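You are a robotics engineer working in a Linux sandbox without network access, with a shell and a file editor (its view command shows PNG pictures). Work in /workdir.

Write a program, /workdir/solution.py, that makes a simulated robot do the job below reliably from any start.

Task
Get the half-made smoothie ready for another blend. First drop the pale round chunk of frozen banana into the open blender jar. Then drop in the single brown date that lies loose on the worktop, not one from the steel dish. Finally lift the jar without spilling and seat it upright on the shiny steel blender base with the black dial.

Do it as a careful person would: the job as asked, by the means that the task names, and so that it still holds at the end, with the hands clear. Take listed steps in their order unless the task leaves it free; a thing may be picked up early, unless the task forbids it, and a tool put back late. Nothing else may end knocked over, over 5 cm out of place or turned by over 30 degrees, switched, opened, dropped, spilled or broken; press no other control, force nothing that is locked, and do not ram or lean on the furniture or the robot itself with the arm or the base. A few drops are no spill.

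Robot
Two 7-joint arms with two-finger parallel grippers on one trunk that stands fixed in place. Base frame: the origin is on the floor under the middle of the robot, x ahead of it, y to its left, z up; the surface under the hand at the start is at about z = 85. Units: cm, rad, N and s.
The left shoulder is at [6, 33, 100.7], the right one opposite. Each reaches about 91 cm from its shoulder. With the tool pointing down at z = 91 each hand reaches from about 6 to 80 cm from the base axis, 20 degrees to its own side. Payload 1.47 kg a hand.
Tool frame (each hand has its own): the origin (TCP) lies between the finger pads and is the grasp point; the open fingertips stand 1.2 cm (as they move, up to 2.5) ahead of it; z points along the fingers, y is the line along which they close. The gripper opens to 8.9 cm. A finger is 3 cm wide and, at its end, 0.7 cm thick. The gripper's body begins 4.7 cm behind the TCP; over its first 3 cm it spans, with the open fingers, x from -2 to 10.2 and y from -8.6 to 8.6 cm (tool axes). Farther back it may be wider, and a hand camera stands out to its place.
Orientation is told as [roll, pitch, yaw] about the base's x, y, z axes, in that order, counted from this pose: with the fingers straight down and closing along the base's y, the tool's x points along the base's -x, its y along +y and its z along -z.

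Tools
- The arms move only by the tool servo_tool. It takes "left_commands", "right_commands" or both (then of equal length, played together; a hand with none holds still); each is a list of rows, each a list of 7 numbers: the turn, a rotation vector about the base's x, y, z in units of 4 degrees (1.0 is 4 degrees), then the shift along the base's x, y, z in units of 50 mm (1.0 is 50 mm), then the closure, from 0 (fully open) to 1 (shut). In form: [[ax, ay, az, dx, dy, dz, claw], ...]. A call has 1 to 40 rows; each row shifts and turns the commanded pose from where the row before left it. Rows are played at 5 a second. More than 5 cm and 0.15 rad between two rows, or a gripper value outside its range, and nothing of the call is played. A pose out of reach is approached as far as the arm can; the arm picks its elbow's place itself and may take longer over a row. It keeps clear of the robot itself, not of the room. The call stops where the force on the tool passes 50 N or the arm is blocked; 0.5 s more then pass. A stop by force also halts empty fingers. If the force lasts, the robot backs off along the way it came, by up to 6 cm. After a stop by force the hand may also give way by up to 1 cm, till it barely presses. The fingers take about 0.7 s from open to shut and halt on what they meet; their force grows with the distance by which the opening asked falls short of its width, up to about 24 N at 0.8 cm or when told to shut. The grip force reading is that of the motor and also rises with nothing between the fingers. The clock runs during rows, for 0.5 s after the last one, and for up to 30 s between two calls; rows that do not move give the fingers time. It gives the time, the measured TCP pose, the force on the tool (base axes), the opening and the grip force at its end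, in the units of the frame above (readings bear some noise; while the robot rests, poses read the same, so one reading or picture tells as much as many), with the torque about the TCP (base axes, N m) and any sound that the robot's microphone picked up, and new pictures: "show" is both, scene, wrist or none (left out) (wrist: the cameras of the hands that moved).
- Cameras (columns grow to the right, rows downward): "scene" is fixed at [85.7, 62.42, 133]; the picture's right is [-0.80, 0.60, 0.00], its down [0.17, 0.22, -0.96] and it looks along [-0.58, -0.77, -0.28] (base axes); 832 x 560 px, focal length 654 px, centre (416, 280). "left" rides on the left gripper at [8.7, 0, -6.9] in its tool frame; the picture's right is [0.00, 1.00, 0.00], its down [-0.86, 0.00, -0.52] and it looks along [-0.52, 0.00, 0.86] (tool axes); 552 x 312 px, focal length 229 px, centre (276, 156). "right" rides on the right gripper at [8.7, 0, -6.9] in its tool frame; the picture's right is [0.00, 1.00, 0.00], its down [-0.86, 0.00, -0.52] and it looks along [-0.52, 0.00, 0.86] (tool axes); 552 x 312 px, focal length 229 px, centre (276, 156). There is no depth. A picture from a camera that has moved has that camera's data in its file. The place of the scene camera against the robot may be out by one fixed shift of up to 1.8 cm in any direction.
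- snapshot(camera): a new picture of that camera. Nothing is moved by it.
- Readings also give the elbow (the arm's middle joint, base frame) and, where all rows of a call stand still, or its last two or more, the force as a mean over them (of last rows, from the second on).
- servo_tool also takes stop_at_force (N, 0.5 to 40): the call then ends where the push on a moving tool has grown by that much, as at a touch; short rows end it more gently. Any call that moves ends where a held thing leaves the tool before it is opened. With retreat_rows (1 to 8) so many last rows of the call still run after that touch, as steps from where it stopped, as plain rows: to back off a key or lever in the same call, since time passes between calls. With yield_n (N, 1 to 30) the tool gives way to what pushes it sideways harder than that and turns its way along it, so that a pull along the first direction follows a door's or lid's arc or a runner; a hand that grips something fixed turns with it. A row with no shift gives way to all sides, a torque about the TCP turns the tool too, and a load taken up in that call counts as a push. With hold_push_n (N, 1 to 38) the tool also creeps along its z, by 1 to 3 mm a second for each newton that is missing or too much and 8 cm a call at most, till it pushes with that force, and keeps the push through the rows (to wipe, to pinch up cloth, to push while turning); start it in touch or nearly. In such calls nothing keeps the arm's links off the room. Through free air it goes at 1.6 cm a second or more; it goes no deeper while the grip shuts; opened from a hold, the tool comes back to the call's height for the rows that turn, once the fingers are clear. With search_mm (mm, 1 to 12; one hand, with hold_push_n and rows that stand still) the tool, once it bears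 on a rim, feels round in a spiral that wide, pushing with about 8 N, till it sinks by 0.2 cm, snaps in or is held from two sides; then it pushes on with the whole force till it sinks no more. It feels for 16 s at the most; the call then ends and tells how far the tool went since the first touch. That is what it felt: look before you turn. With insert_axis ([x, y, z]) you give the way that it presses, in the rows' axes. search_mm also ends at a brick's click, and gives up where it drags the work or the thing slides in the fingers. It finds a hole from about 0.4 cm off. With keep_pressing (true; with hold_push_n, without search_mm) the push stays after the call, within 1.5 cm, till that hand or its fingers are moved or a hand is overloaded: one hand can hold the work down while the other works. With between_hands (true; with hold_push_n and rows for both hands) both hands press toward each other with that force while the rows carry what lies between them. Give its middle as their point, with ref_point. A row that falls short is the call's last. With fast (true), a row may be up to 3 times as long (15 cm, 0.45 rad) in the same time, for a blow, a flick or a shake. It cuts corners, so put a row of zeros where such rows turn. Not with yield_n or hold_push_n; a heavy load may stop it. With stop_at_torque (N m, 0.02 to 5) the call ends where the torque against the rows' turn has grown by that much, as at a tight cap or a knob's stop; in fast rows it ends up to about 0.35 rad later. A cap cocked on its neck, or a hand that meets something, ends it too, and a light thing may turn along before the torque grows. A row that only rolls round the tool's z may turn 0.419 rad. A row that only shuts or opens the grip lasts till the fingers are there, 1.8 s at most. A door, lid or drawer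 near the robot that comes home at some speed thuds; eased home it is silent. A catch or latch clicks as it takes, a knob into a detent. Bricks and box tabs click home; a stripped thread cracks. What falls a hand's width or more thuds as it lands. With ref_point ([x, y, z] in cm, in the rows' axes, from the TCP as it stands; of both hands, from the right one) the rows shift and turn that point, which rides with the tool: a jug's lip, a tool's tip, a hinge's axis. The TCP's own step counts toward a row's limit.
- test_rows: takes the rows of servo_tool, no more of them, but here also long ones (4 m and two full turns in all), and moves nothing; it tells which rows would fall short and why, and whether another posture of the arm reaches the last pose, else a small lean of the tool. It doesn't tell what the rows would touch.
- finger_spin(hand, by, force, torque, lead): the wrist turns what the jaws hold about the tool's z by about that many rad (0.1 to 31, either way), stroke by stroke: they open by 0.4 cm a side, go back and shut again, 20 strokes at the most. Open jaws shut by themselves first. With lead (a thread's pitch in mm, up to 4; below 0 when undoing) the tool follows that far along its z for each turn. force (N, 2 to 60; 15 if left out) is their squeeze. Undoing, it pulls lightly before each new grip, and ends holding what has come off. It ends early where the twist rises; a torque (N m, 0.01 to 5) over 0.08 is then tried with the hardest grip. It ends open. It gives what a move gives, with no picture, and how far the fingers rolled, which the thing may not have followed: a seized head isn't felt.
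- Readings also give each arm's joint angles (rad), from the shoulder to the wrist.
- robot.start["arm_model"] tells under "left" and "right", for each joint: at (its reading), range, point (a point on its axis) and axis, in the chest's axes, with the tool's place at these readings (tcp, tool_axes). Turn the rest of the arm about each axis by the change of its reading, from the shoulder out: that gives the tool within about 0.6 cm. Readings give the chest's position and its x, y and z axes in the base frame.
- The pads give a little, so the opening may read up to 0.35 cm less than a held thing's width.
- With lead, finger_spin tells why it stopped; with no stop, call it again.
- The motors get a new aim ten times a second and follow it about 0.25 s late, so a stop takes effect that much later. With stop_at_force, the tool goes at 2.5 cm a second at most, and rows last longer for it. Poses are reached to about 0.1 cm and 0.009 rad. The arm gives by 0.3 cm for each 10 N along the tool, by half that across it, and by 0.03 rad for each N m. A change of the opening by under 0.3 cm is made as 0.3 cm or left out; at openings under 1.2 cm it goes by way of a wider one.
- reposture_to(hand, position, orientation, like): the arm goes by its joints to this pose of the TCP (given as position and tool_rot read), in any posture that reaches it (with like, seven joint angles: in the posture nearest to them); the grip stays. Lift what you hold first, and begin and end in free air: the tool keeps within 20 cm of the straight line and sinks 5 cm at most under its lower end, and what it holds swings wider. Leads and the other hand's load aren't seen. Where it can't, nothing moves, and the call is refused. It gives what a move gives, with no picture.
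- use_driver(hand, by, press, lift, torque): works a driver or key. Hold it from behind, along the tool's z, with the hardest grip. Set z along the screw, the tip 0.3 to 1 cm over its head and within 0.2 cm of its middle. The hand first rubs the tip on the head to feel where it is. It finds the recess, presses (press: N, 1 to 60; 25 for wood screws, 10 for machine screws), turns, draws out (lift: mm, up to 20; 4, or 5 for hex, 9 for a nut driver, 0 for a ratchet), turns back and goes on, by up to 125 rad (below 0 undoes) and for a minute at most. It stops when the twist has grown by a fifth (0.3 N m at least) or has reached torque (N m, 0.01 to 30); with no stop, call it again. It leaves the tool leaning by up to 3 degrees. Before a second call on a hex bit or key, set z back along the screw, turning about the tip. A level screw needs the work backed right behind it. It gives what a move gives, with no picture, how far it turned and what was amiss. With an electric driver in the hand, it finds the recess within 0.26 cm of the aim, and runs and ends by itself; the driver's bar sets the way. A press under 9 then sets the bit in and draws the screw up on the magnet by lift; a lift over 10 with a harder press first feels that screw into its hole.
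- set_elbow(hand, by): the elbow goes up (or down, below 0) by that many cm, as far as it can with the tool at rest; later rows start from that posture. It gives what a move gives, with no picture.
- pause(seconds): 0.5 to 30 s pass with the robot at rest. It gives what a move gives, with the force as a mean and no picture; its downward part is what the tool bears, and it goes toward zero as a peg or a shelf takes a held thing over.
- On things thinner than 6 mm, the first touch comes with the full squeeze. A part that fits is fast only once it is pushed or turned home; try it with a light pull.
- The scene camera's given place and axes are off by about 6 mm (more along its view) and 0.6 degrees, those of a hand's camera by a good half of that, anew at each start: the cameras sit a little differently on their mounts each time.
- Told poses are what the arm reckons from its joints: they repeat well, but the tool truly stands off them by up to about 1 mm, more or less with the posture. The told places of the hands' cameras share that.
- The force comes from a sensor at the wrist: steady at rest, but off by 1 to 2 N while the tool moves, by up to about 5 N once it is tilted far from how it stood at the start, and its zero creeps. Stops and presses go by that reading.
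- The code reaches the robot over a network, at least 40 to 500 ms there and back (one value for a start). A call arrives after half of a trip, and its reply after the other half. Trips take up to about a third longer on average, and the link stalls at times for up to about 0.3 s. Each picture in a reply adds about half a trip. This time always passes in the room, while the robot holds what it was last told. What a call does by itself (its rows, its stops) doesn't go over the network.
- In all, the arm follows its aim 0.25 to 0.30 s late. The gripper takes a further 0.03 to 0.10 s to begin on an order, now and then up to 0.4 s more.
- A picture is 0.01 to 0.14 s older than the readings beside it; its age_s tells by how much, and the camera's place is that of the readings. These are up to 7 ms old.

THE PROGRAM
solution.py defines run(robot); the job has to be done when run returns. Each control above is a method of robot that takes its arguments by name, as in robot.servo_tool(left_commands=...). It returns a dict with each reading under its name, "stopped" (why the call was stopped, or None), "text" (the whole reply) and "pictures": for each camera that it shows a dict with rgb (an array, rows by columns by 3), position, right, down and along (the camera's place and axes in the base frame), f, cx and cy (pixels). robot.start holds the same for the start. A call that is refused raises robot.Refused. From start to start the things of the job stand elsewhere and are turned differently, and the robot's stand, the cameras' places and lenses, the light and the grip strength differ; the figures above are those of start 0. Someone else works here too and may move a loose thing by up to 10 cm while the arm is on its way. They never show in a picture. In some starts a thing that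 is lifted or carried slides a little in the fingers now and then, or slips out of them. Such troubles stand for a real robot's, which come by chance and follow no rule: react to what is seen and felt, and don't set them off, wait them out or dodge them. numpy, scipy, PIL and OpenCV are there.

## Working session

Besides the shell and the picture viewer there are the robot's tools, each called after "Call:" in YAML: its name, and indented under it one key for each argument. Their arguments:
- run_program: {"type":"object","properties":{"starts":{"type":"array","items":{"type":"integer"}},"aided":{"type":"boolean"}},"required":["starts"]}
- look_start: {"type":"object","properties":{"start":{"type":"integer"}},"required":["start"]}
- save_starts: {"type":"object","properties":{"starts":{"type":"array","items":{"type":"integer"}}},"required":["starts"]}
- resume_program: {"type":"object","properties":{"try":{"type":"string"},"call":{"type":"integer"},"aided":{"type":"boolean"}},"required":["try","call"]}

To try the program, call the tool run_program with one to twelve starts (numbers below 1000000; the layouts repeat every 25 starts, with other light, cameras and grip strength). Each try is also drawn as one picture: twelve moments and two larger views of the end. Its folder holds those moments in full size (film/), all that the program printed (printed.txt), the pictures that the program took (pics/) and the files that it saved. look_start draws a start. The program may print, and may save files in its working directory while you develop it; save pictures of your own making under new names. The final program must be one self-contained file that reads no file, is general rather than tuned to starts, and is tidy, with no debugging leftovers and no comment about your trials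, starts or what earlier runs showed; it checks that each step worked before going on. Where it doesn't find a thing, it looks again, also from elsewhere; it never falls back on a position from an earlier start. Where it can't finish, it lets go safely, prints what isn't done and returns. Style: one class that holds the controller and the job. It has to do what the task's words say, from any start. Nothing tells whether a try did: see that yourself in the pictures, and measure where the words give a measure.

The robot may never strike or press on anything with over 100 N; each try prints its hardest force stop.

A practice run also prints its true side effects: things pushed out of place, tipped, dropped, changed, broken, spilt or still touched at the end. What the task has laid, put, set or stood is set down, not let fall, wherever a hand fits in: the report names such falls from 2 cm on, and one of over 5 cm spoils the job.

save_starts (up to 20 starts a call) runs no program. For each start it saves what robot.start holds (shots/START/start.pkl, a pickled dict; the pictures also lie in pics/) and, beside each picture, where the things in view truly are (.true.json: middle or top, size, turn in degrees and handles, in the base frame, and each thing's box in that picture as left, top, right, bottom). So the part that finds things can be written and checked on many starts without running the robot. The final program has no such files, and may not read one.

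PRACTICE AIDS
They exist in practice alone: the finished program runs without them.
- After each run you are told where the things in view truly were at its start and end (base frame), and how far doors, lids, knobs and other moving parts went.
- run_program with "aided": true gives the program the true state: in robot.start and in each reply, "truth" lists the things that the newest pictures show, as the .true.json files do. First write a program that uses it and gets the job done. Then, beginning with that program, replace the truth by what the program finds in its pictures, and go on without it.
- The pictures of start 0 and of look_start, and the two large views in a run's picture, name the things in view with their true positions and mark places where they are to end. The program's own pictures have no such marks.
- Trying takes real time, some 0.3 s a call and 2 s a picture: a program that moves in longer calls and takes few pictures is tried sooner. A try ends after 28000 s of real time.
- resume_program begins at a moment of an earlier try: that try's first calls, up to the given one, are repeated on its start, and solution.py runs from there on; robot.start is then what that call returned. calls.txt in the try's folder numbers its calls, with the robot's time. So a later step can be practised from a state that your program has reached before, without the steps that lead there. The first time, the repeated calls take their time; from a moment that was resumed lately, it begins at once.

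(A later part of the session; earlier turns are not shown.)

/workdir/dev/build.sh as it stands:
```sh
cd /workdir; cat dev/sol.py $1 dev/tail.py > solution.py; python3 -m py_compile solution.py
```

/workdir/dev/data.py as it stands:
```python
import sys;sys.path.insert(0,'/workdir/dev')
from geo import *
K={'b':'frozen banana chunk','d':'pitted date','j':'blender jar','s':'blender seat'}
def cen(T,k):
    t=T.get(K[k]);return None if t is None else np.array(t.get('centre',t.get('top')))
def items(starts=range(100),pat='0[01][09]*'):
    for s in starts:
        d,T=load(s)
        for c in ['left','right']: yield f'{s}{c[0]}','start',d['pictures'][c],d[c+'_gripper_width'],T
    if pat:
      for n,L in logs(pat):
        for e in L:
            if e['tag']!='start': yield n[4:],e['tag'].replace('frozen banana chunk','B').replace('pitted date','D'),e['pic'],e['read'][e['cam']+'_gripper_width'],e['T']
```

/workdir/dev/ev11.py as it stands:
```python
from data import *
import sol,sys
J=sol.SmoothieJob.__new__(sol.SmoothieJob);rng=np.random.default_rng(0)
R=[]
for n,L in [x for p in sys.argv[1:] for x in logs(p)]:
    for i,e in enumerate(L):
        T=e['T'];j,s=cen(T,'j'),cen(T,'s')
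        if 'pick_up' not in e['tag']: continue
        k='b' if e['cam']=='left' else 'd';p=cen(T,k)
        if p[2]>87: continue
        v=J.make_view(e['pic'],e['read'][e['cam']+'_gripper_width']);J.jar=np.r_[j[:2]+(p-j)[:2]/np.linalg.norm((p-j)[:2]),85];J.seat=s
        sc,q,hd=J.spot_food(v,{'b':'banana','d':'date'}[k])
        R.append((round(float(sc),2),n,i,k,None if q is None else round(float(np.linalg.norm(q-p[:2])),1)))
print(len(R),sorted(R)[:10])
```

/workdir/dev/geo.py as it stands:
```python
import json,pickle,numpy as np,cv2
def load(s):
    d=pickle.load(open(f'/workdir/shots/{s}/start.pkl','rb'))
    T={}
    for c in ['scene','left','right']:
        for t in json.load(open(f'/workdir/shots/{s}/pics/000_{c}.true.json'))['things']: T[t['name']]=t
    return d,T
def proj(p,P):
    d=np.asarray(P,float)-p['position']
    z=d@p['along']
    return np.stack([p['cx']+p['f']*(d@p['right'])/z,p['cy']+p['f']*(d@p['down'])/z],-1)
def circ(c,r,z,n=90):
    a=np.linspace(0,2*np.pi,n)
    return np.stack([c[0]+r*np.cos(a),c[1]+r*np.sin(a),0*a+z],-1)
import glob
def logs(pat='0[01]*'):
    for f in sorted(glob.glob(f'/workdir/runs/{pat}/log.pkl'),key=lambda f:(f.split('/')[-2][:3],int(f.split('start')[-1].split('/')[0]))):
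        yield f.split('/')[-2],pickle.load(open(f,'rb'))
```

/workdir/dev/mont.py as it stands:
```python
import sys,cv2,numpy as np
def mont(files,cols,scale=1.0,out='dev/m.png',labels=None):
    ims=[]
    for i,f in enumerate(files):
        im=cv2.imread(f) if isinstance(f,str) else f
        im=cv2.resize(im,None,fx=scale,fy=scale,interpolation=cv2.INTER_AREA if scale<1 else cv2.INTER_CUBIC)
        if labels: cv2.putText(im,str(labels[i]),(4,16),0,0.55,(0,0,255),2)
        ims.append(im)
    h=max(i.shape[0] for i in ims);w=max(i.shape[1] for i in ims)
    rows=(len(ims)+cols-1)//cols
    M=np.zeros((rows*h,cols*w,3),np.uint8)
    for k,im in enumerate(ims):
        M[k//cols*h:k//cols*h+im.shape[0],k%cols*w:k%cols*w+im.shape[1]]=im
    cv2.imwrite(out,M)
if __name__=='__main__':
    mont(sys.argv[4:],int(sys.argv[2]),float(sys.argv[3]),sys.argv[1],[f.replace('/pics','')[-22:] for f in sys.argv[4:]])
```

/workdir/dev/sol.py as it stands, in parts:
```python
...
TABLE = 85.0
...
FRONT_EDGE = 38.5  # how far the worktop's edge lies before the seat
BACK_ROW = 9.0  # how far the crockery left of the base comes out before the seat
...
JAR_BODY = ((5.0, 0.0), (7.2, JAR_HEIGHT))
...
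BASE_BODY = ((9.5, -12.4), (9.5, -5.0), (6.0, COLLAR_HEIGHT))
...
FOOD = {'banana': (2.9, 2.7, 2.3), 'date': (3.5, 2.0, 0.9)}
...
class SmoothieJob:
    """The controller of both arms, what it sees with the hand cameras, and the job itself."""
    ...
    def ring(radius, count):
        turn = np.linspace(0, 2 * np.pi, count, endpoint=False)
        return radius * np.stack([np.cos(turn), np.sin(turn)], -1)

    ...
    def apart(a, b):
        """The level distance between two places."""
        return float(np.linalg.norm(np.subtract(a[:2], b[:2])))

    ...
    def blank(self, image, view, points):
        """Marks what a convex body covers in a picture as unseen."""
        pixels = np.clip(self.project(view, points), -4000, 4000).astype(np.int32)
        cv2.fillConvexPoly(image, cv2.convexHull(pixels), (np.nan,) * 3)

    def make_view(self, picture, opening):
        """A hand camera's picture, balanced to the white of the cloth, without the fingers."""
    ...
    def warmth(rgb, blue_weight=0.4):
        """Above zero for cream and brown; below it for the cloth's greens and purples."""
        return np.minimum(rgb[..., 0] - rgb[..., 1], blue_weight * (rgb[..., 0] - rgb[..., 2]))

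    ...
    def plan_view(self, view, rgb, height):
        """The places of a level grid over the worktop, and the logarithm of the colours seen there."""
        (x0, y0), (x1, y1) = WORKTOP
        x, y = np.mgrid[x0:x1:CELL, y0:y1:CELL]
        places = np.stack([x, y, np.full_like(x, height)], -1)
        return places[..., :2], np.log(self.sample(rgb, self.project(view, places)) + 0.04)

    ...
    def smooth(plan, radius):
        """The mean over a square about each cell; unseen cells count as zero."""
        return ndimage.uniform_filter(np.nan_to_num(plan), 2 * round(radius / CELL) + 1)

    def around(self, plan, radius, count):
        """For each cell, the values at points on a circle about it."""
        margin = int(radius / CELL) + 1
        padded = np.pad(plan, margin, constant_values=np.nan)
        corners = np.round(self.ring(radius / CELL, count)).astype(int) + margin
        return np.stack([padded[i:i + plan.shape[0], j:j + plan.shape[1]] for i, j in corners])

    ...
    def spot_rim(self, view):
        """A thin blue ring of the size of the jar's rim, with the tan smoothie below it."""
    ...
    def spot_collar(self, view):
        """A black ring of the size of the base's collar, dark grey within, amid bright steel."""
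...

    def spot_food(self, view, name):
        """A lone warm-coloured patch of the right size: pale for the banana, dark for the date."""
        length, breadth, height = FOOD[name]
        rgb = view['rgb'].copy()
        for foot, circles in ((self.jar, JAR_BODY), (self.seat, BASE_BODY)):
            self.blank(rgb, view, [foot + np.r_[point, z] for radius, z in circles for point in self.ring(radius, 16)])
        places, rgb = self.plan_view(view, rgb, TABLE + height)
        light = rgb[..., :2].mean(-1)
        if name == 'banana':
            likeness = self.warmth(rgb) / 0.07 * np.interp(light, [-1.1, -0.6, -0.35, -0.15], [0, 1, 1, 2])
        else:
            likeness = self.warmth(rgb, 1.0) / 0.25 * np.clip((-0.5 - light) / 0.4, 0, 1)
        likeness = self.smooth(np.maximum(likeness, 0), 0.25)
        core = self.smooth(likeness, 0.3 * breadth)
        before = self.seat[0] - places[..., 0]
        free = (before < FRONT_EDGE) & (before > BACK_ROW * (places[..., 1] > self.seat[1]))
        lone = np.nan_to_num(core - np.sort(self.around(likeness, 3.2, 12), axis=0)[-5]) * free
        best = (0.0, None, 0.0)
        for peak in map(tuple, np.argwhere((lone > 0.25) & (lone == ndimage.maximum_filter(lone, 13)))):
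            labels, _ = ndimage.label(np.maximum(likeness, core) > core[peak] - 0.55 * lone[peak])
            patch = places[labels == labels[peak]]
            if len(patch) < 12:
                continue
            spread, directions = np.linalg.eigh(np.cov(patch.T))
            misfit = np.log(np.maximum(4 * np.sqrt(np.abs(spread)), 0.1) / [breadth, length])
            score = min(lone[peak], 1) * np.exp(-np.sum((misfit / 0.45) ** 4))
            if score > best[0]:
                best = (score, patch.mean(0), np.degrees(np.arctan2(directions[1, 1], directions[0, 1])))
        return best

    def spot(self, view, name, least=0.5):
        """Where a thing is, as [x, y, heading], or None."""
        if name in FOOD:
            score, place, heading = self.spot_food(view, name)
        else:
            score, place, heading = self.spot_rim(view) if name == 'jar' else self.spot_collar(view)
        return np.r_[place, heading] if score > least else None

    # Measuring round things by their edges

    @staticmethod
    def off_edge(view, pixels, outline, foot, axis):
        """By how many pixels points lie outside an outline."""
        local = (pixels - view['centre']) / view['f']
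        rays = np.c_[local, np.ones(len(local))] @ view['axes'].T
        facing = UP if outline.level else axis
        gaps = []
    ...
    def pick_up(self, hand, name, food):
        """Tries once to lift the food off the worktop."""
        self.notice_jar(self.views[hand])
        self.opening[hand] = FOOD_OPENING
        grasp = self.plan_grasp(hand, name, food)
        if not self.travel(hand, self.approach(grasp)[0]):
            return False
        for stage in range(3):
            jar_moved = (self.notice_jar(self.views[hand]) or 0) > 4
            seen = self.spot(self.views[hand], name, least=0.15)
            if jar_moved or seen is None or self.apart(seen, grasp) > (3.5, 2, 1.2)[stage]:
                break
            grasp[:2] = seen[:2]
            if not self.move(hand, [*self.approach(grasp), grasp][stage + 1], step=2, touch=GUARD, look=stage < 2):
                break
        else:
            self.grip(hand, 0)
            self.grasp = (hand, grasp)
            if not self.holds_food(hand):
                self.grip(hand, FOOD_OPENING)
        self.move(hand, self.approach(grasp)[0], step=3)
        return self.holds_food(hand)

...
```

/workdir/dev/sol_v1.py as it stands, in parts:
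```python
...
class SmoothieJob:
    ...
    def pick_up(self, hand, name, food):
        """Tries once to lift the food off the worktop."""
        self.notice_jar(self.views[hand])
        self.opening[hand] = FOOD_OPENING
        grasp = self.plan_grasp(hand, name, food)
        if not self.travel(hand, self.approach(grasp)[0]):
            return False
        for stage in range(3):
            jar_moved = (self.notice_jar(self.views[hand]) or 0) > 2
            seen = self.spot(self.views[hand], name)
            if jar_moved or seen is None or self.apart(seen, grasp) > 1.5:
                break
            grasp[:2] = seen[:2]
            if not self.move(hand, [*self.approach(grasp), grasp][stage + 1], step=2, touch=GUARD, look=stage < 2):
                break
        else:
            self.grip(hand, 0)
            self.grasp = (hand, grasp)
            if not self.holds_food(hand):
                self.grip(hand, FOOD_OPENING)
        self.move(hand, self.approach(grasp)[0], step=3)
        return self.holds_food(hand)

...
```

Call:
run_program:
  starts: [125,122,124]
  aided: true

```text
start 125: the program ran to its end; ended at 288 s after 93 calls; force stops 0; side effects: none; picture: runs/018_start125/film.png
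truly, at the start (base frame, cm): frozen banana chunk middle [34.3, 20.9, 86.2], turned 88.0 degrees; blender jar middle [47.2, 12.4, 94.4], turned 128.0 degrees; pitted date middle [51.4, -16.6, 85.8], turned -65.0 degrees; blender seat top [68.8, 11.9, 97.4], turned -90.0 degrees
truly, at the end (base frame, cm): blender jar middle [68.6, 11.9, 106.8], turned 106.0 degrees; plastic milk jug middle [66.1, 40.5, 92.5], turned 120.0 degrees
truly, parts that move: blender drive coupling turns from 0 (shut) to 360 (open) degrees: 0 at the start, 0 to 0 on the way, 0 at the end; blender speed dial turns from 0 (shut) to 100 (open) degrees: 0 at the start, 0 to 0 on the way, 0 at the end; food processor dial turns from 0 (shut) to 60 (open) degrees: 0 at the start, 0 to 0 on the way, 0 at the end; pulse button slides from 0 (shut) to 3 (open) mm: -0 at the start, -0 to -0 on the way, -0 at the end; left cupboard door turns from 0 (shut) to 108 (open) degrees: 0 at the start, 0 to 0 on the way, 0 at the end; microwave door turns from 0 (shut) to 100 (open) degrees: 0 at the start, 0 to 0 on the way, 0 at the end; right cupboard door turns from 0 (shut) to 108 (open) degrees: 0 at the start, 0 to 0 on the way, 0 at the end
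drop offset [1.39 0.8  0.  ]
Done: the banana and the date are in the jar, and the jar is seated on its base.
t 287.5 {'find': '6/6', 'pick_up': '2/4', 'release_in_jar': '2/2', 'pinch_jar': '2/2', 'bring_jar_over_seat': '1/1', 'lower': '1/2', 'measure_held': '13/13'}

start 122: the program ran to its end; ended at 211 s after 79 calls; force stops 0; side effects: none; picture: runs/018_start122/film.png
truly, at the start (base frame, cm): frozen banana chunk middle [41.9, 38.1, 86.2], turned 107.0 degrees; blender jar middle [49.8, 8.2, 94.4], turned 146.0 degrees; pitted date middle [45.4, -13.4, 85.8], turned -101.0 degrees; blender seat top [68.8, 6.9, 97.4], turned -90.0 degrees; blender speed dial middle [61.7, 2.1, 89.0], turned to 0.0 degrees (shut 0.0, open 100.0); blender drive coupling middle [68.8, 6.9, 96.8], turned to 0.0 degrees (shut 0.0, open 360.0)
truly, at the end (base frame, cm): blender jar middle [68.6, 7.0, 106.8], turned 145.0 degrees; plastic milk jug middle [66.1, 35.5, 92.5], turned 120.0 degrees; tall glass middle [64.0, 48.0, 91.8], turned -90.0 degrees
truly, parts that move: blender speed dial turns from 0 (shut) to 100 (open) degrees: 0 at the start, 0 to 0 on the way, 0 at the end; blender drive coupling turns from 0 (shut) to 360 (open) degrees: 0 at the start, 0 to 0 on the way, 0 at the end; food processor dial turns from 0 (shut) to 60 (open) degrees: 0 at the start, 0 to 0 on the way, 0 at the end; pulse button slides from 0 (shut) to 3 (open) mm: -0 at the start, -0 to -0 on the way, -0 at the end; microwave door turns from 0 (shut) to 100 (open) degrees: 0 at the start, 0 to 0 on the way, 0 at the end; right cupboard door turns from 0 (shut) to 108 (open) degrees: 0 at the start, 0 to 0 on the way, 0 at the end
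drop offset [-0.68  0.73  0.  ]
Done: the banana and the date are in the jar, and the jar is seated on its base.
t 210.7 {'find': '6/6', 'pick_up': '2/4', 'release_in_jar': '2/2', 'pinch_jar': '1/1', 'bring_jar_over_seat': '1/1', 'lower': '0/1', 'measure_held': '5/5'}

start 124: the program ran to its end; ended at 228 s after 80 calls; force stops 0; side effects: none; picture: runs/018_start124/film.png
truly, at the start (base frame, cm): frozen banana chunk middle [52.7, 47.9, 86.2], turned 13.0 degrees; blender jar middle [43.9, -5.4, 94.4], turned 34.0 degrees; pitted date middle [58.6, -32.8, 85.8], turned 159.0 degrees; blender seat top [73.8, 6.9, 97.4], turned -90.0 degrees
truly, at the end (base frame, cm): blender jar middle [73.7, 7.0, 106.8], turned 27.0 degrees
truly, parts that move: blender drive coupling turns from 0 (shut) to 360 (open) degrees: 0 at the start, 0 to 0 on the way, 0 at the end; blender speed dial turns from 0 (shut) to 100 (open) degrees: 0 at the start, 0 to 0 on the way, 0 at the end; food processor dial turns from 0 (shut) to 60 (open) degrees: 0 at the start, 0 to 0 on the way, 0 at the end; microwave door turns from 0 (shut) to 100 (open) degrees: 0 at the start, 0 to 0 on the way, 0 at the end; microwave power dial turns from 0 (shut) to 180 (open) degrees: 180 at the start, 180 to 180 on the way, 180 at the end; microwave timer dial turns from 0 (shut) to 300 (open) degrees: 0 at the start, 0 to 0 on the way, 0 at the end; right cupboard door turns from 0 (shut) to 108 (open) degrees: 0 at the start, 0 to 0 on the way, 0 at the end
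drop offset [-0.02  1.    0.  ]
Done: the banana and the date are in the jar, and the jar is seated on its base.
t 228.0 {'find': '6/6', 'pick_up': '2/4', 'release_in_jar': '2/2', 'pinch_jar': '1/1', 'bring_jar_over_seat': '1/1', 'lower': '0/1', 'measure_held': '7/7'}
```

```bash
cd /workdir; sh dev/build.sh
```

```text
(no output)
```

Call:
run_program:
  starts: [202,227,253,318,343,370,417,445,463,507,540,568]
  aided: true

```text
start 202: the program ran to its end; ended at 160 s after 50 calls; force stops 0; side effects: none; picture: runs/019_start202/film.png
truly, at the start (base frame, cm): frozen banana chunk middle [59.2, 31.8, 86.2], turned 103.0 degrees; blender jar middle [44.3, -3.7, 94.4], turned -18.0 degrees; pitted date middle [56.5, -34.4, 85.8], turned -70.0 degrees; blender seat top [73.8, 6.9, 97.4], turned -90.0 degrees
truly, at the end (base frame, cm): blender jar middle [73.8, 7.0, 106.8], turned -16.0 degrees
truly, parts that move: blender drive coupling turns from 0 (shut) to 360 (open) degrees: 0 at the start, 0 to 0 on the way, 0 at the end; blender speed dial turns from 0 (shut) to 100 (open) degrees: 0 at the start, 0 to 0 on the way, 0 at the end; food processor dial turns from 0 (shut) to 60 (open) degrees: 0 at the start, 0 to 0 on the way, 0 at the end; microwave door turns from 0 (shut) to 100 (open) degrees: 0 at the start, 0 to 0 on the way, 0 at the end; microwave power dial turns from 0 (shut) to 180 (open) degrees: 180 at the start, 180 to 180 on the way, 180 at the end; microwave timer dial turns from 0 (shut) to 300 (open) degrees: 0 at the start, 0 to 0 on the way, 0 at the end; right cupboard door turns from 0 (shut) to 108 (open) degrees: 0 at the start, 0 to 0 on the way, 0 at the end
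Done: the banana and the date are in the jar, and the jar is seated on its base.
t 160.0 {'find': '4/4', 'pick_up': '2/2', 'release_in_jar': '2/2', 'pinch_jar': '1/1', 'bring_jar_over_seat': '1/1', 'lower': '1/1', 'measure_held': '7/7'}

start 227: the program ran to its end; ended at 155 s after 52 calls; force stops 0; side effects: none; picture: runs/019_start227/film.png
truly, at the start (base frame, cm): frozen banana chunk middle [59.2, 31.8, 86.2], turned 103.0 degrees; blender jar middle [44.3, -3.7, 94.4], turned -18.0 degrees; pitted date middle [56.5, -34.4, 85.8], turned -70.0 degrees; blender seat top [73.8, 6.9, 97.4], turned -90.0 degrees
truly, at the end (base frame, cm): blender jar middle [73.7, 6.9, 106.8], turned -17.0 degrees
truly, parts that move: blender drive coupling turns from 0 (shut) to 360 (open) degrees: 0 at the start, 0 to 0 on the way, -0 at the end; blender speed dial turns from 0 (shut) to 100 (open) degrees: 0 at the start, 0 to 0 on the way, 0 at the end; food processor dial turns from 0 (shut) to 60 (open) degrees: 0 at the start, 0 to 0 on the way, 0 at the end; pulse button slides from 0 (shut) to 3 (open) mm: -0 at the start, -0 to -0 on the way, -0 at the end; microwave door turns from 0 (shut) to 100 (open) degrees: 0 at the start, 0 to 0 on the way, 0 at the end; microwave power dial turns from 0 (shut) to 180 (open) degrees: 180 at the start, 180 to 180 on the way, 180 at the end; microwave timer dial turns from 0 (shut) to 300 (open) degrees: 0 at the start, 0 to 0 on the way, 0 at the end; right cupboard door turns from 0 (shut) to 108 (open) degrees: 0 at the start, 0 to 0 on the way, 0 at the end
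Done: the banana and the date are in the jar, and the jar is seated on its base.
t 155.0 {'find': '4/4', 'pick_up': '2/2', 'release_in_jar': '2/2', 'pinch_jar': '1/1', 'bring_jar_over_seat': '1/1', 'lower': '1/1', 'measure_held': '9/9'}

start 253: the program ran to its end; ended at 184 s after 51 calls; force stops 0; side effects: none; picture: runs/019_start253/film.png
truly, at the start (base frame, cm): frozen banana chunk middle [58.2, 52.6, 86.2], turned 9.0 degrees; blender jar middle [51.6, 11.0, 94.4], turned 128.0 degrees; pitted date middle [50.4, -8.9, 85.8], turned 17.0 degrees; blender seat top [73.8, 6.9, 97.4], turned -90.0 degrees
truly, at the end (base frame, cm): blender jar middle [73.7, 7.0, 106.8], turned 129.0 degrees
truly, parts that move: blender drive coupling turns from 0 (shut) to 360 (open) degrees: 0 at the start, 0 to 0 on the way, -0 at the end; blender speed dial turns from 0 (shut) to 100 (open) degrees: 0 at the start, 0 to 0 on the way, 0 at the end; food processor dial turns from 0 (shut) to 60 (open) degrees: 0 at the start, 0 to 0 on the way, 0 at the end; kitchen scale tare button slides from 0 (shut) to 2 (open) mm: -0 at the start, -0 to -0 on the way, -0 at the end; right cupboard door turns from 0 (shut) to 108 (open) degrees: 0 at the start, 0 to 0 on the way, 0 at the end
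Done: the banana and the date are in the jar, and the jar is seated on its base.
t 183.6 {'find': '4/4', 'pick_up': '2/2', 'release_in_jar': '2/2', 'pinch_jar': '1/1', 'bring_jar_over_seat': '1/1', 'lower': '1/1', 'measure_held': '7/7'}

start 318: the program ran to its end; ended at 148 s after 52 calls; force stops 0; side effects: none; picture: runs/019_start318/film.png
truly, at the start (base frame, cm): frozen banana chunk middle [39.6, 40.8, 86.2], turned 57.0 degrees; blender jar middle [43.1, -12.0, 94.4], turned 4.0 degrees; pitted date middle [54.6, -10.2, 85.8], turned 62.0 degrees; blender seat top [73.8, 6.9, 97.4], turned -90.0 degrees
truly, at the end (base frame, cm): blender jar middle [73.7, 6.8, 106.8], turned 8.0 degrees; blender seat top [73.8, 6.9, 97.4], turned -90.0 degrees
truly, parts that move: blender drive coupling turns from 0 (shut) to 360 (open) degrees: 0 at the start, 0 to 0 on the way, -0 at the end; blender speed dial turns from 0 (shut) to 100 (open) degrees: 0 at the start, 0 to 0 on the way, 0 at the end; microwave door turns from 0 (shut) to 100 (open) degrees: 0 at the start, 0 to 0 on the way, 0 at the end; right cupboard door turns from 0 (shut) to 108 (open) degrees: 0 at the start, 0 to 0 on the way, 0 at the end
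Done: the banana and the date are in the jar, and the jar is seated on its base.
t 148.3 {'find': '4/4', 'pick_up': '2/2', 'release_in_jar': '2/2', 'pinch_jar': '1/1', 'bring_jar_over_seat': '1/1', 'lower': '1/1', 'measure_held': '8/8'}

start 343: the program ran to its end; ended at 193 s after 65 calls; force stops 0; side effects: none; picture: runs/019_start343/film.png
truly, at the start (base frame, cm): frozen banana chunk middle [39.6, 40.8, 86.2], turned 57.0 degrees; blender jar middle [43.1, -12.0, 94.4], turned 4.0 degrees; pitted date middle [54.6, -10.2, 85.8], turned 62.0 degrees; blender seat top [73.8, 6.9, 97.4], turned -90.0 degrees
truly, at the end (base frame, cm): blender jar middle [73.8, 6.9, 106.8], turned 0.0 degrees
truly, parts that move: blender drive coupling turns from 0 (shut) to 360 (open) degrees: 0 at the start, 0 to 0 on the way, 0 at the end; blender speed dial turns from 0 (shut) to 100 (open) degrees: 0 at the start, 0 to 0 on the way, 0 at the end; microwave door turns from 0 (shut) to 100 (open) degrees: 0 at the start, 0 to 0 on the way, 0 at the end; right cupboard door turns from 0 (shut) to 108 (open) degrees: 0 at the start, 0 to 0 on the way, 0 at the end; food processor dial turns from 0 (shut) to 60 (open) degrees: 0 at the start, 0 to 0 on the way, 0 at the end
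Done: the banana and the date are in the jar, and the jar is seated on its base.
t 193.2 {'find': '6/6', 'pick_up': '2/4', 'release_in_jar': '2/2', 'pinch_jar': '1/1', 'bring_jar_over_seat': '1/1', 'lower': '1/1', 'measure_held': '7/7'}

start 370: the program ran to its end; ended at 145 s after 52 calls; force stops 0; side effects: none; picture: runs/019_start370/film.png
truly, at the start (base frame, cm): frozen banana chunk middle [51.0, 12.8, 86.2], turned 46.0 degrees; blender jar middle [46.0, 0.4, 94.4], turned 175.0 degrees; pitted date middle [35.9, -41.8, 85.8], turned -111.0 degrees; blender seat top [68.8, 6.9, 97.4], turned -90.0 degrees; blender drive coupling middle [68.8, 6.9, 96.8], turned to 0.0 degrees (shut 0.0, open 360.0); blender speed dial middle [61.7, 2.1, 89.0], turned to 0.0 degrees (shut 0.0, open 100.0)
truly, at the end (base frame, cm): blender jar middle [68.7, 6.8, 106.8], turned 173.0 degrees; blender seat top [68.8, 6.9, 97.4], turned -90.0 degrees; plastic milk jug middle [66.1, 35.5, 92.5], turned 120.0 degrees; tall glass middle [64.0, 48.0, 91.8], turned -90.0 degrees
truly, parts that move: blender drive coupling turns from 0 (shut) to 360 (open) degrees: 0 at the start, 0 to 0 on the way, -0 at the end; blender speed dial turns from 0 (shut) to 100 (open) degrees: 0 at the start, 0 to 0 on the way, 0 at the end; food processor dial turns from 0 (shut) to 60 (open) degrees: 0 at the start, 0 to 0 on the way, 0 at the end
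Done: the banana and the date are in the jar, and the jar is seated on its base.
t 144.6 {'find': '4/4', 'pick_up': '2/2', 'release_in_jar': '2/2', 'pinch_jar': '1/1', 'bring_jar_over_seat': '1/1', 'lower': '1/1', 'measure_held': '9/9'}

start 417: the program ran to its end; ended at 161 s after 52 calls; force stops 0; side effects: none; picture: runs/019_start417/film.png
truly, at the start (base frame, cm): frozen banana chunk middle [53.1, 44.3, 86.2], turned 144.0 degrees; blender jar middle [49.2, 7.0, 94.4], turned -91.0 degrees; pitted date middle [55.3, -41.7, 85.8], turned -98.0 degrees; blender seat top [68.8, 6.9, 97.4], turned -90.0 degrees; blender speed dial middle [61.7, 2.1, 89.0], turned to 0.0 degrees (shut 0.0, open 100.0); blender drive coupling middle [68.8, 6.9, 96.8], turned to 0.0 degrees (shut 0.0, open 360.0)
truly, at the end (base frame, cm): blender jar middle [68.7, 6.9, 106.8], turned -95.0 degrees; plastic milk jug middle [66.1, 35.5, 92.5], turned 120.0 degrees; tall glass middle [64.0, 48.0, 91.8], turned -90.0 degrees
truly, parts that move: blender speed dial turns from 0 (shut) to 100 (open) degrees: 0 at the start, 0 to 0 on the way, 0 at the end; blender drive coupling turns from 0 (shut) to 360 (open) degrees: 0 at the start, 0 to 0 on the way, -0 at the end; food processor dial turns from 0 (shut) to 60 (open) degrees: 0 at the start, 0 to 0 on the way, 0 at the end; pulse button slides from 0 (shut) to 3 (open) mm: -0 at the start, -0 to -0 on the way, -0 at the end; kitchen scale tare button slides from 0 (shut) to 2 (open) mm: -0 at the start, -0 to -0 on the way, -0 at the end; microwave power dial turns from 0 (shut) to 180 (open) degrees: 180 at the start, 180 to 180 on the way, 180 at the end; microwave door turns from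 0 (shut) to 100 (open) degrees: 0 at the start, 0 to 0 on the way, 0 at the end; microwave timer dial turns from 0 (shut) to 300 (open) degrees: 0 at the start, 0 to 0 on the way, 0 at the end
Done: the banana and the date are in the jar, and the jar is seated on its base.
t 160.9 {'find': '4/4', 'pick_up': '2/2', 'release_in_jar': '2/2', 'pinch_jar': '1/1', 'bring_jar_over_seat': '1/1', 'lower': '1/1', 'measure_held': '8/8'}

start 445: the program ran to its end; ended at 169 s after 60 calls; force stops 0; side effects: none; picture: runs/019_start445/film.png
truly, at the start (base frame, cm): frozen banana chunk middle [51.0, 12.8, 86.2], turned 46.0 degrees; blender jar middle [46.0, 0.4, 94.4], turned 175.0 degrees; pitted date middle [35.9, -41.8, 85.8], turned -111.0 degrees; blender seat top [68.8, 6.9, 97.4], turned -90.0 degrees
truly, at the end (base frame, cm): blender jar middle [68.8, 7.1, 106.8], turned 172.0 degrees; blender seat top [68.8, 6.9, 97.4], turned -90.0 degrees; plastic milk jug middle [66.1, 35.5, 92.5], turned 120.0 degrees; tall glass middle [64.0, 48.0, 91.8], turned -90.0 degrees
truly, parts that move: blender drive coupling turns from 0 (shut) to 360 (open) degrees: 0 at the start, 0 to 0 on the way, 0 at the end; blender speed dial turns from 0 (shut) to 100 (open) degrees: 0 at the start, 0 to 0 on the way, 0 at the end; food processor dial turns from 0 (shut) to 60 (open) degrees: 0 at the start, 0 to 0 on the way, 0 at the end; pulse button slides from 0 (shut) to 3 (open) mm: -0 at the start, -0 to -0 on the way, -0 at the end; left cupboard door turns from 0 (shut) to 108 (open) degrees: 0 at the start, 0 to 0 on the way, 0 at the end; right cupboard door turns from 0 (shut) to 108 (open) degrees: 0 at the start, 0 to 0 on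 the way, 0 at the end
Done: the banana and the date are in the jar, and the jar is seated on its base.
t 168.5 {'find': '5/5', 'pick_up': '2/2', 'release_in_jar': '2/2', 'pinch_jar': '2/2', 'bring_jar_over_seat': '1/2', 'lower': '2/2', 'measure_held': '10/10'}

start 463: the program ran to its end; ended at 146 s after 53 calls; force stops 0; side effects: none; picture: runs/019_start463/film.png
truly, at the start (base frame, cm): frozen banana chunk middle [30.5, 27.5, 86.2], turned 144.0 degrees; blender jar middle [47.4, -2.5, 94.4], turned 0.0 degrees; pitted date middle [40.0, -45.5, 85.8], turned 111.0 degrees; blender seat top [63.8, 6.9, 97.4], turned -90.0 degrees; blender speed dial middle [56.7, 2.1, 89.0], turned to 0.0 degrees (shut 0.0, open 100.0); blender drive coupling middle [63.8, 6.9, 96.8], turned to 0.0 degrees (shut 0.0, open 360.0)
truly, at the end (base frame, cm): blender jar middle [63.7, 6.9, 106.8], turned 1.0 degrees; blender seat top [63.8, 6.9, 97.4], turned -90.0 degrees; plastic milk jug middle [61.1, 35.5, 92.5], turned 120.0 degrees; tall glass middle [59.0, 48.0, 91.8], turned -90.0 degrees
truly, parts that move: blender speed dial turns from 0 (shut) to 100 (open) degrees: 0 at the start, 0 to 0 on the way, 0 at the end; blender drive coupling turns from 0 (shut) to 360 (open) degrees: 0 at the start, 0 to 0 on the way, 0 at the end; food processor dial turns from 0 (shut) to 60 (open) degrees: 0 at the start, 0 to 0 on the way, 0 at the end; pulse button slides from 0 (shut) to 3 (open) mm: -0 at the start, -0 to -0 on the way, -0 at the end; left cupboard door turns from 0 (shut) to 108 (open) degrees: 0 at the start, 0 to 0 on the way, 0 at the end; microwave power dial turns from 0 (shut) to 180 (open) degrees: 180 at the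 start, 180 to 180 on the way, 180 at the end; microwave timer dial turns from 0 (shut) to 300 (open) degrees: 0 at the start, 0 to 0 on the way, 0 at the end; microwave door turns from 0 (shut) to 100 (open) degrees: 0 at the start, 0 to 0 on the way, 0 at the end
Done: the banana and the date are in the jar, and the jar is seated on its base.
t 145.9 {'find': '4/4', 'pick_up': '2/2', 'release_in_jar': '2/2', 'pinch_jar': '1/1', 'bring_jar_over_seat': '1/1', 'lower': '1/1', 'measure_held': '9/9'}

start 507: the program ran to its end; ended at 165 s after 52 calls; force stops 0; side effects: none; picture: runs/019_start507/film.png
truly, at the start (base frame, cm): frozen banana chunk middle [38.8, 23.7, 86.2], turned -158.0 degrees; blender jar middle [40.0, 5.3, 94.4], turned 157.0 degrees; pitted date middle [53.0, -11.7, 85.8], turned 14.0 degrees; blender seat top [68.8, 11.9, 97.4], turned -90.0 degrees
truly, at the end (base frame, cm): blender jar middle [68.8, 12.0, 106.8], turned 155.0 degrees; plastic milk jug middle [66.1, 40.5, 92.5], turned 120.0 degrees
truly, parts that move: blender drive coupling turns from 0 (shut) to 360 (open) degrees: 0 at the start, 0 to 0 on the way, 0 at the end; blender speed dial turns from 0 (shut) to 100 (open) degrees: 0 at the start, 0 to 0 on the way, 0 at the end; microwave door turns from 0 (shut) to 100 (open) degrees: 0 at the start, 0 to 0 on the way, 0 at the end; food processor dial turns from 0 (shut) to 60 (open) degrees: 0 at the start, 0 to 0 on the way, 0 at the end
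Done: the banana and the date are in the jar, and the jar is seated on its base.
t 164.2 {'find': '4/4', 'pick_up': '2/2', 'release_in_jar': '2/2', 'pinch_jar': '1/1', 'bring_jar_over_seat': '1/1', 'lower': '1/1', 'measure_held': '6/6'}

start 540: the program ran to its end; ended at 143 s after 52 calls; force stops 0; side effects: none; picture: runs/019_start540/film.png
truly, at the start (base frame, cm): frozen banana chunk middle [45.3, 34.3, 86.2], turned -61.0 degrees; blender jar middle [42.3, 19.2, 94.4], turned -54.0 degrees; pitted date middle [54.9, -10.3, 85.8], turned -67.0 degrees; blender seat top [68.7, 11.9, 97.4], turned -90.0 degrees
truly, at the end (base frame, cm): blender jar middle [68.7, 11.9, 106.8], turned -56.0 degrees; blender seat top [68.7, 11.9, 97.4], turned -90.0 degrees; plastic milk jug middle [66.1, 40.5, 92.5], turned 120.0 degrees
truly, parts that move: blender drive coupling turns from 0 (shut) to 360 (open) degrees: 0 at the start, 0 to 0 on the way, -0 at the end; blender speed dial turns from 0 (shut) to 100 (open) degrees: 0 at the start, 0 to 0 on the way, 0 at the end; food processor dial turns from 0 (shut) to 60 (open) degrees: 0 at the start, 0 to 0 on the way, 0 at the end; microwave door turns from 0 (shut) to 100 (open) degrees: 0 at the start, 0 to 0 on the way, 0 at the end
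Done: the banana and the date are in the jar, and the jar is seated on its base.
t 142.8 {'find': '4/4', 'pick_up': '2/2', 'release_in_jar': '2/2', 'pinch_jar': '1/1', 'bring_jar_over_seat': '1/1', 'lower': '1/1', 'measure_held': '8/8'}

start 568: the program ran to its end; ended at 180 s after 62 calls; force stops 0; side effects: none; picture: runs/019_start568/film.png
truly, at the start (base frame, cm): frozen banana chunk middle [39.6, 40.8, 86.2], turned 57.0 degrees; blender jar middle [43.1, -12.0, 94.4], turned 4.0 degrees; pitted date middle [54.6, -10.2, 85.8], turned 62.0 degrees; blender seat top [73.8, 6.9, 97.4], turned -90.0 degrees
truly, at the end (base frame, cm): blender jar middle [73.8, 7.0, 106.8], turned 3.0 degrees; blender seat top [73.8, 6.9, 97.4], turned -90.0 degrees
truly, parts that move: blender drive coupling turns from 0 (shut) to 360 (open) degrees: 0 at the start, 0 to 0 on the way, -0 at the end; blender speed dial turns from 0 (shut) to 100 (open) degrees: 0 at the start, 0 to 0 on the way, 0 at the end; microwave door turns from 0 (shut) to 100 (open) degrees: 0 at the start, 0 to 0 on the way, 0 at the end; right cupboard door turns from 0 (shut) to 108 (open) degrees: 0 at the start, 0 to 0 on the way, 0 at the end
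Done: the banana and the date are in the jar, and the jar is seated on its base.
t 180.2 {'find': '5/5', 'pick_up': '2/2', 'release_in_jar': '2/2', 'pinch_jar': '2/2', 'bring_jar_over_seat': '1/2', 'lower': '2/2', 'measure_held': '10/11'}
```

```bash
cd /workdir; python3 dev/stat.py '019*'
```

```text
019_start202 slide 0.5/2deg z88 t2 bring; slide 0.6/2deg z103 t5 bring
019_start227 
019_start253 
019_start318 
019_start343 
019_start370 slide 0.3/2deg z88 t2 bring; slide 0.3/2deg z103 t4 bring; slide 0.4/2deg z103 t8 bring
019_start417 
019_start445 slide 1.1/3deg z87 t2 bring; slide 0.6/2deg z86 t4 put_j; slide 0.7/2deg z87 t2 bring
019_start463 
019_start507 slide 0.2/2deg z88 t2 bring; slide 0.4/0deg z103 t5 bring
019_start540 
019_start568 unseen(w1.12)@bring; slide 1.1/1deg z85 t7 put_j; slide 0.3/1deg z88 t2 bring; slide 0.3/1deg z103 t5 bring
```

```bash
cd /workdir; awk '/> drop_in \(date/{f=1} /< drop_in/{if(f)exit} f' runs/019_start343/log.txt | grep -v "spot_rim\|in_reach" | cut -c1-150 | head -42; echo; awk '/> bring_jar/{f=1} f' runs/019_start568/log.txt | cut -c1-170 | head -14
```

```text
 > drop_in (date)
  > find (date)
   < spot_food (0.00,None,0.00) 
   < spot_food (0.97,[ 54.45 -10.05],149.08) 
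   [104.3] #27 l [ 35.11  34.05 120.01   0.23  36.1  180.09] F [0.3, 0.0, -0.1] w 6.0 0.1   
   [107.4] #28 r [  50.65  -11.72  113.99    0.06   31.   -154.41] F [1.0, 0.3, -1.1] w 8.88 0.1   
   < spot_food (0.99,[ 54.37 -10.28],149.98) 
  < find [ 54.37 -10.28 149.98] 
  > pick_up (right,date,[ 54.37 -10.28 149.98])
   < plan_grasp [  54.37  -10.28   88.05    0.    -15.   -204.84] 
   [111.4] #29 r [  59.52  -12.82  109.95    0.    -15.01 -204.79] F [-0.1, -0.2, 1.1] w 6.0 0.0   
   < spot_food (0.98,[ 54.62 -10.27],148.83) 
   [117.8] #30 r [  57.08  -11.5    98.51    0.    -14.9  -204.79] F [-0.2, 0.2, 0.9] w 6.0 0.0   
   < spot_food (1.00,[ 54.51 -10.24],152.57) 
   [121.4] #31 r [  55.42  -10.74   92.2     0.    -14.9  -204.9 ] F [-0.1, 0.1, 1.0] w 6.0 0.1   
   < spot_food (0.99,[ 54.45 -10.21],149.91) 
   [124.2] # r [  54.27  -10.15   87.94    0.    -14.9  -204.79] F [-0.3, 0.4, 0.7] w 6.0 0.1   
   [126.4] # r [  54.27  -10.15   87.94    0.    -14.9  -204.79] F [-0.2, 0.3, 0.6] w 1.89 28.0   
   [128.7] #32 r [  59.66  -12.66  109.78    0.    -14.9  -204.79] F [-0.2, 0.2, 0.3] w 1.89 27.7  D[60.0, -12.7, 107.6] t0 y66.0  
  < pick_up True 
  > release_in_jar (right)
   [132.2] #33 r [  41.    -13.1   112.74   -0.17   31.   -150.69] F [0.9, 0.0, -1.4] w 1.89 28.0  D[42.5, -12.1, 111.6] t45 y123.0  
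   [136.7] #34 r [  41.56  -12.47  104.27   -0.23   30.88 -150.23] F [1.1, 0.2, -0.9] w 1.83 28.0  D[43.1, -11.5, 103.2] t45 y128.0  
   [139.2] # r [  41.57  -12.48  104.31   -0.23   30.88 -150.23] F [1.1, 0.2, -0.8] w 3.99 0.0  B[43.5, -9.0, 89.4] t128 y-97.0 D[46.2, -12.6, 88.9] t
   [140.5] # r [  40.96  -13.06  112.83   -0.06   31.11 -150.69] F [1.2, 0.3, -1.1] w 3.99 0.1  B[43.8, -9.2, 88.6] t171 y-103.0  
   [142.7] # r [  40.97  -13.05  112.86   -0.06   31.11 -150.69] F [1.2, 0.5, -1.2] w 0.0 22.2   
  < release_in_jar True 
  [144.8] #35 r [  40.97  -13.05  112.85   -0.06   31.11 -150.69] F [1.1, 0.5, -1.2] w 6.0 0.0   

  > bring_jar_over_seat ()
   [123.1] #30 l [ 42.85  -5.48 104.78   9.8   29.51 185.13] F [-0.3, 1.9, -9.0] w 1.12 21.3  J[42.7, -10.6, 95.3] t11 y2.0  
   < fit_jar None ([0.36, 0.44, 0.12], 42)
   < measure_held False 
  < bring_jar_over_seat False 
  > put_jar_back ()
   [128.3] #31 l [ 42.59  -5.84 103.    11.    29.28 185.71] F [-0.1, 0.0, -7.1] w 0.68 27.1  J[42.8, -12.4, 94.5] t1 y6.0  
   < measure_held True foot [ 42.74 -12.03  85.1 ] tilt [0.84 0.1 ] rim_t [0.17 6.32 0.2 ] ax_t [ 28.34   9.68 -48.85]
   > lower (82.00)
    [129.8] #32 l [ 42.62  -5.82 102.99  11.12  29.28 185.71] F [-0.3, -0.2, -6.6] w 0.68 27.2  stopped in row 3 ( 
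    < measure_held True foot [ 42.77 -12.15  85.07] tilt [0.98 0.42] rim_t [0.2  6.34 0.26] ax_t [ 28.49   9.46 -48.8 ]
   < lower True 
  < put_jar_back None 
  [133.0] # l [ 42.62  -5.88 103.01  11.12  29.51 185.71] F [-0.2, 0.2, -0.2] w 4.35 0.0  J[42.7, -12.4, 94.4] t0 y4.0  
```

```bash
cd /workdir; awk '/> drop_in \(banana/{f=1} /< drop_in/{if(f)exit} f' runs/019_start343/log.txt | grep -v "spot_rim\|in_reach" | cut -c1-200 | sed -n 6,50p
```

```text
   < spot_food (0.96,[39.45 40.81],127.14) 
   [30.9] #7 l [ 35.68  40.03 114.13   0.29  31.23 193.21] F [0.0, 0.1, 0.0] w 8.88 0.0   
   < spot_food (1.00,[39.02 40.67],178.36) 
  < find [ 39.02  40.67 178.36] 
  > pick_up (left,banana,[ 39.02  40.67 178.36])
   < plan_grasp [ 39.02  40.67  87.75   0.     0.   193.07] 
   [33.1] #8 l [ 39.11  40.83 110.16   0.17   0.11 193.21] F [-0.2, 0.1, -0.4] w 6.0 0.0   
   < spot_food (1.00,[39.1  40.69],162.44) 
   [38.6] #9 l [ 39.21  40.79  98.83   0.17   0.23 193.1 ] F [-0.1, 0.1, -0.1] w 6.0 0.2   
   < spot_food (1.00,[39.1  40.77],153.39) 
   [42.2] #10 l [ 39.18  40.82  92.39   0.17   0.23 193.1 ] F [-0.2, 0.3, 0.0] w 6.0 0.1   
   < spot_food (0.00,[37.66 40.12],51.78) 
   [44.4] #11 l [ 39.16  40.87 110.13   0.23   0.29 193.21] F [0.1, 0.1, -0.4] w 6.0 0.1   
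  < pick_up False 
  [46.3] #12 l [ 39.16  40.86 110.13   0.23   0.17 193.21] F [-0.1, 0.0, -0.2] w 6.0 0.0   
  > find (banana)
   < spot_food (1.00,[39.07 40.68],166.68) 
   [48.0] #13 l [ 35.27  39.85 114.07  -0.11  31.   193.21] F [0.3, 0.1, -0.4] w 6.0 0.1   
   < spot_food (1.00,[39.04 40.66],172.61) 
  < find [ 39.04  40.66 172.61] 
  > pick_up (left,banana,[ 39.04  40.66 172.61])
   < plan_grasp [ 39.04  40.66  87.75   0.     0.   193.05] 
   [50.2] #14 l [ 39.14  40.78 110.11  -0.11   0.   193.33] F [-0.2, 0.2, -0.3] w 6.0 0.1   
   < spot_food (1.00,[39.09 40.68],166.03) 
   [55.7] #15 l [ 39.18  40.72  98.84  -0.11   0.06 193.15] F [-0.1, 0.1, 0.0] w 6.0 0.1   
   < spot_food (1.00,[39.07 40.76],150.23) 
   [59.3] #16 l [ 39.2   40.8   92.41  -0.11   0.06 193.15] F [0.1, 0.1, 0.0] w 6.0 0.1   
   < spot_food (0.00,[37.54 40.4 ],72.58) 
   [61.5] #17 l [ 39.21  40.84 110.11  -0.11   0.11 193.27] F [-0.1, 0.2, -0.3] w 6.0 0.0   
  < pick_up False 
  [63.4] #18 l [ 39.21  40.82 110.13  -0.11   0.11 193.21] F [-0.1, 0.2, -0.1] w 6.0 0.0   
  > find (banana)
   < spot_food (1.00,[39.12 40.66],155.72) 
   [65.1] #19 l [ 35.27  39.87 114.03   0.    31.23 193.21] F [-0.1, 0.0, -0.3] w 6.0 0.0   
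   < spot_food (1.00,[39.02 40.71],169.28) 
  < find [ 39.02  40.71 169.28] 
  > pick_up (left,banana,[ 39.02  40.71 169.28])
   < plan_grasp [ 39.02  40.71  87.75   0.     0.   193.14] 
   [67.1] #20 l [ 39.11  40.81 110.15   0.17   0.11 193.21] F [-0.5, 0.2, -0.2] w 6.0 0.1   
   < spot_food (1.00,[39.16 40.66],135.00) 
   [72.6] #21 l [ 39.21  40.73  98.86   0.17   0.11 193.21] F [0.1, 0.1, -0.1] w 6.0 0.0   
   < spot_food (1.00,[39.07 40.77],145.33) 
   [76.2] #22 l [ 39.18  40.78  92.38   0.17   0.23 193.21] F [0.2, 0.0, -0.1] w 6.0 0.1   
   < spot_food (0.99,[38.95 40.84],170.54) 
   [79.0] # l [ 39.04  40.88  87.86   0.17   0.23 193.21] F [0.1, 0.2, 0.1] w 6.0 0.0   
```

```bash
cd /workdir/dev; python3 - <<'E'
from data import *
from mont import mont
import sol
J=sol.SmoothieJob.__new__(sol.SmoothieJob)
ims=[];lab=[]
for n,L in logs('019_start343'):
    for i in (10,16,22):
        e=L[i];v=J.make_view(e['pic'],6.0)
        ims.append(e['pic']['rgb'][100:,130:420,::-1].copy());lab.append(i)
        px=e['pic']['rgb'][::3,::3].reshape(-1,3)
        print(i,np.nanmedian(e['pic']['rgb']/v['rgb'],axis=(0,1)),(px.max(1)>=252).mean())
    for i in (10,16,22):
        e=L[i];v=J.make_view(e['pic'],6.0);w=J.warmth(np.log(v['rgb']+.04))
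        ims.append(cv2.cvtColor(np.clip(np.nan_to_num(w)*1500+60,0,255).astype(np.uint8),cv2.COLOR_GRAY2BGR)[100:,130:420].copy());lab.append(i)
mont(ims,3,1.3,'m1.png',lab)
E
```

```text
10 [175. 193. 205.] 0.0
16 [176. 195. 208.] 0.0
22 [156. 173. 184.] 0.0
```

View /workdir/dev/m1.png

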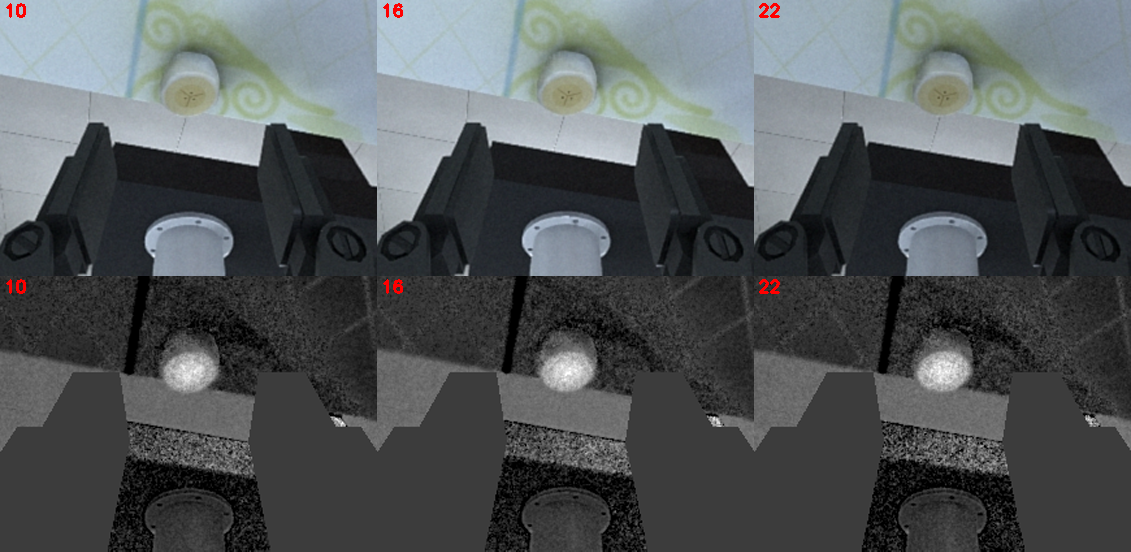

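```bash
cd /workdir; python3 - <<'E'
s=open('dev/sol.py').read()
a=s.index('    def spot_food'); b=s.index('    # Measuring round things')
s=s[:a]+'''    def lone_patches(self, places, likeness, length, breadth):
        """Score, middle and heading of each patch that stands alone on the free part of the worktop."""
        likeness = self.smooth(np.maximum(likeness, 0), 0.25)
        core = self.smooth(likeness, 0.3 * breadth)
        before = self.seat[0] - places[..., 0]
        free = (before < FRONT_EDGE) & (before > BACK_ROW * (places[..., 1] > self.seat[1]))
        lone = np.nan_to_num(core - np.sort(self.around(likeness, 3.2, 12), axis=0)[-5]) * free
        for peak in map(tuple, np.argwhere((lone > 0.25) & (lone == ndimage.maximum_filter(lone, 13)))):
            labels, _ = ndimage.label(np.maximum(likeness, core) > core[peak] - 0.55 * lone[peak])
            patch = places[labels == labels[peak]]
            if len(patch) >= 12:
                spread, directions = np.linalg.eigh(np.cov(patch.T))
                misfit = np.log(np.maximum(4 * np.sqrt(np.abs(spread)), 0.1) / [breadth, length])
                score = min(lone[peak], 1) * np.exp(-np.sum((misfit / 0.45) ** 4))
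                yield score, patch.mean(0), np.degrees(np.arctan2(directions[1, 1], directions[0, 1]))

    def spot_food(self, view, name):
        """A lone warm-coloured patch of the right size: pale for the banana, dark for the date."""
        length, breadth, height = FOOD[name]
        rgb = view['rgb'].copy()
        for foot, circles in ((self.jar, JAR_BODY), (self.seat, BASE_BODY)):
            self.blank(rgb, view, [foot + np.r_[point, z] for radius, z in circles for point in self.ring(radius, 16)])
        places, rgb = self.plan_view(view, rgb, TABLE + height)
        light = rgb[..., :2].mean(-1)
        if name == 'banana':
            cut_face = self.warmth(rgb) / 0.07 * np.interp(light, [-1.1, -0.7], [0, 1])
            frosted_side = self.warmth(rgb) / 0.035 * np.interp(light, [-0.55, -0.15], [0, 1])
            looks = (cut_face, frosted_side)
        else:
            looks = (self.warmth(rgb, 1.0) / 0.25 * np.interp(light, [-0.9, -0.5], [1, 0]),)
        patches = [patch for likeness in looks for patch in self.lone_patches(places, likeness, length, breadth)]
        return max(patches, key=lambda patch: patch[0], default=(0.0, None, 0.0))

    def spot(self, view, name):
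        """Where a thing is, as [x, y, heading], or None."""
        if name in FOOD:
            score, place, heading = self.spot_food(view, name)
        else:
            score, place, heading = self.spot_rim(view) if name == 'jar' else self.spot_collar(view)
        return np.r_[place, heading] if score > 0.5 else None

'''+s[b:]
s=s.replace('''            seen = self.spot(self.views[hand], name, least=0.15)
            if jar_moved or seen is None or self.apart(seen, grasp) > (3.5, 2, 1.2)[stage]:
                break
            grasp[:2] = seen[:2]
''','''            seen = self.spot(self.views[hand], name)
            seen = grasp if seen is None else seen
            if jar_moved or self.apart(seen, grasp) > (3.5, 2, 1.2)[stage]:
                break
            grasp[:2] = seen[:2]
''')
open('dev/sol.py','w').write(s)
E
cd dev; python3 ev9.py '01[4-9]*'; python3 ev11.py '01[4-9]*'; python3 ev4.py b | cut -c1-200
```

```text
upright 440 [0.   0.99 1.   1.   1.  ] from above [0.99 1.   1.   1.  ] err [0.28 0.94 1.04]
fallen 76 [0.22 0.43 0.57 0.64 0.94] from above [0.22 0.44 0.59 0.66] err [0.56 1.05 1.21]
false from above [0.41, 0.36, 0.17, 0.0, 0.0, 0.0, 0.0, 0.0, 0.0, 0.0]
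383 [(0.0, '019_start343', 16, 'b', 2.2), (0.39, '017_start122', 41, 'b', 0.2), (0.4, '017_start122', 26, 'b', 0.3), (0.41, '017_start122', 16, 'b', 0.2), (0.43, '017_start122', 21, 'b', 0.3), (0.43, '017_start122', 36, 'b', 0.3), (0.43, '017_start122', 46, 'b', 0.3), (0.45, '017_start122', 31, 'b', 0.3), (0.52, '017_start122', 27, 'b', 0.2), (0.54, '017_start122', 22, 'b', 0.2)]
('b', 'start') 100 right 99 score [0.48 0.99 1.   1.  ] err [0.4  0.9  1.71] head  low ['53l'] wrong [('78l', 0.0, [29.0, 23.0])]
('b', 'B survey') 16 right 16 score [1. 1. 1. 1.] err [0.17 0.46 0.74] head  low [] wrong []
('b', 'B z110') 16 right 16 score [1. 1. 1. 1.] err [0.23 0.56 0.69] head  low [] wrong []
('b', 'B z97') 16 right 16 score [0.99 1.   1.   1.  ] err [0.25 0.57 0.62] head  low [] wrong []
('b', 'B z91') 16 right 15 score [0.98 0.98 0.99 1.  ] err [0.34 0.57 0.66] head  low [] wrong []
```

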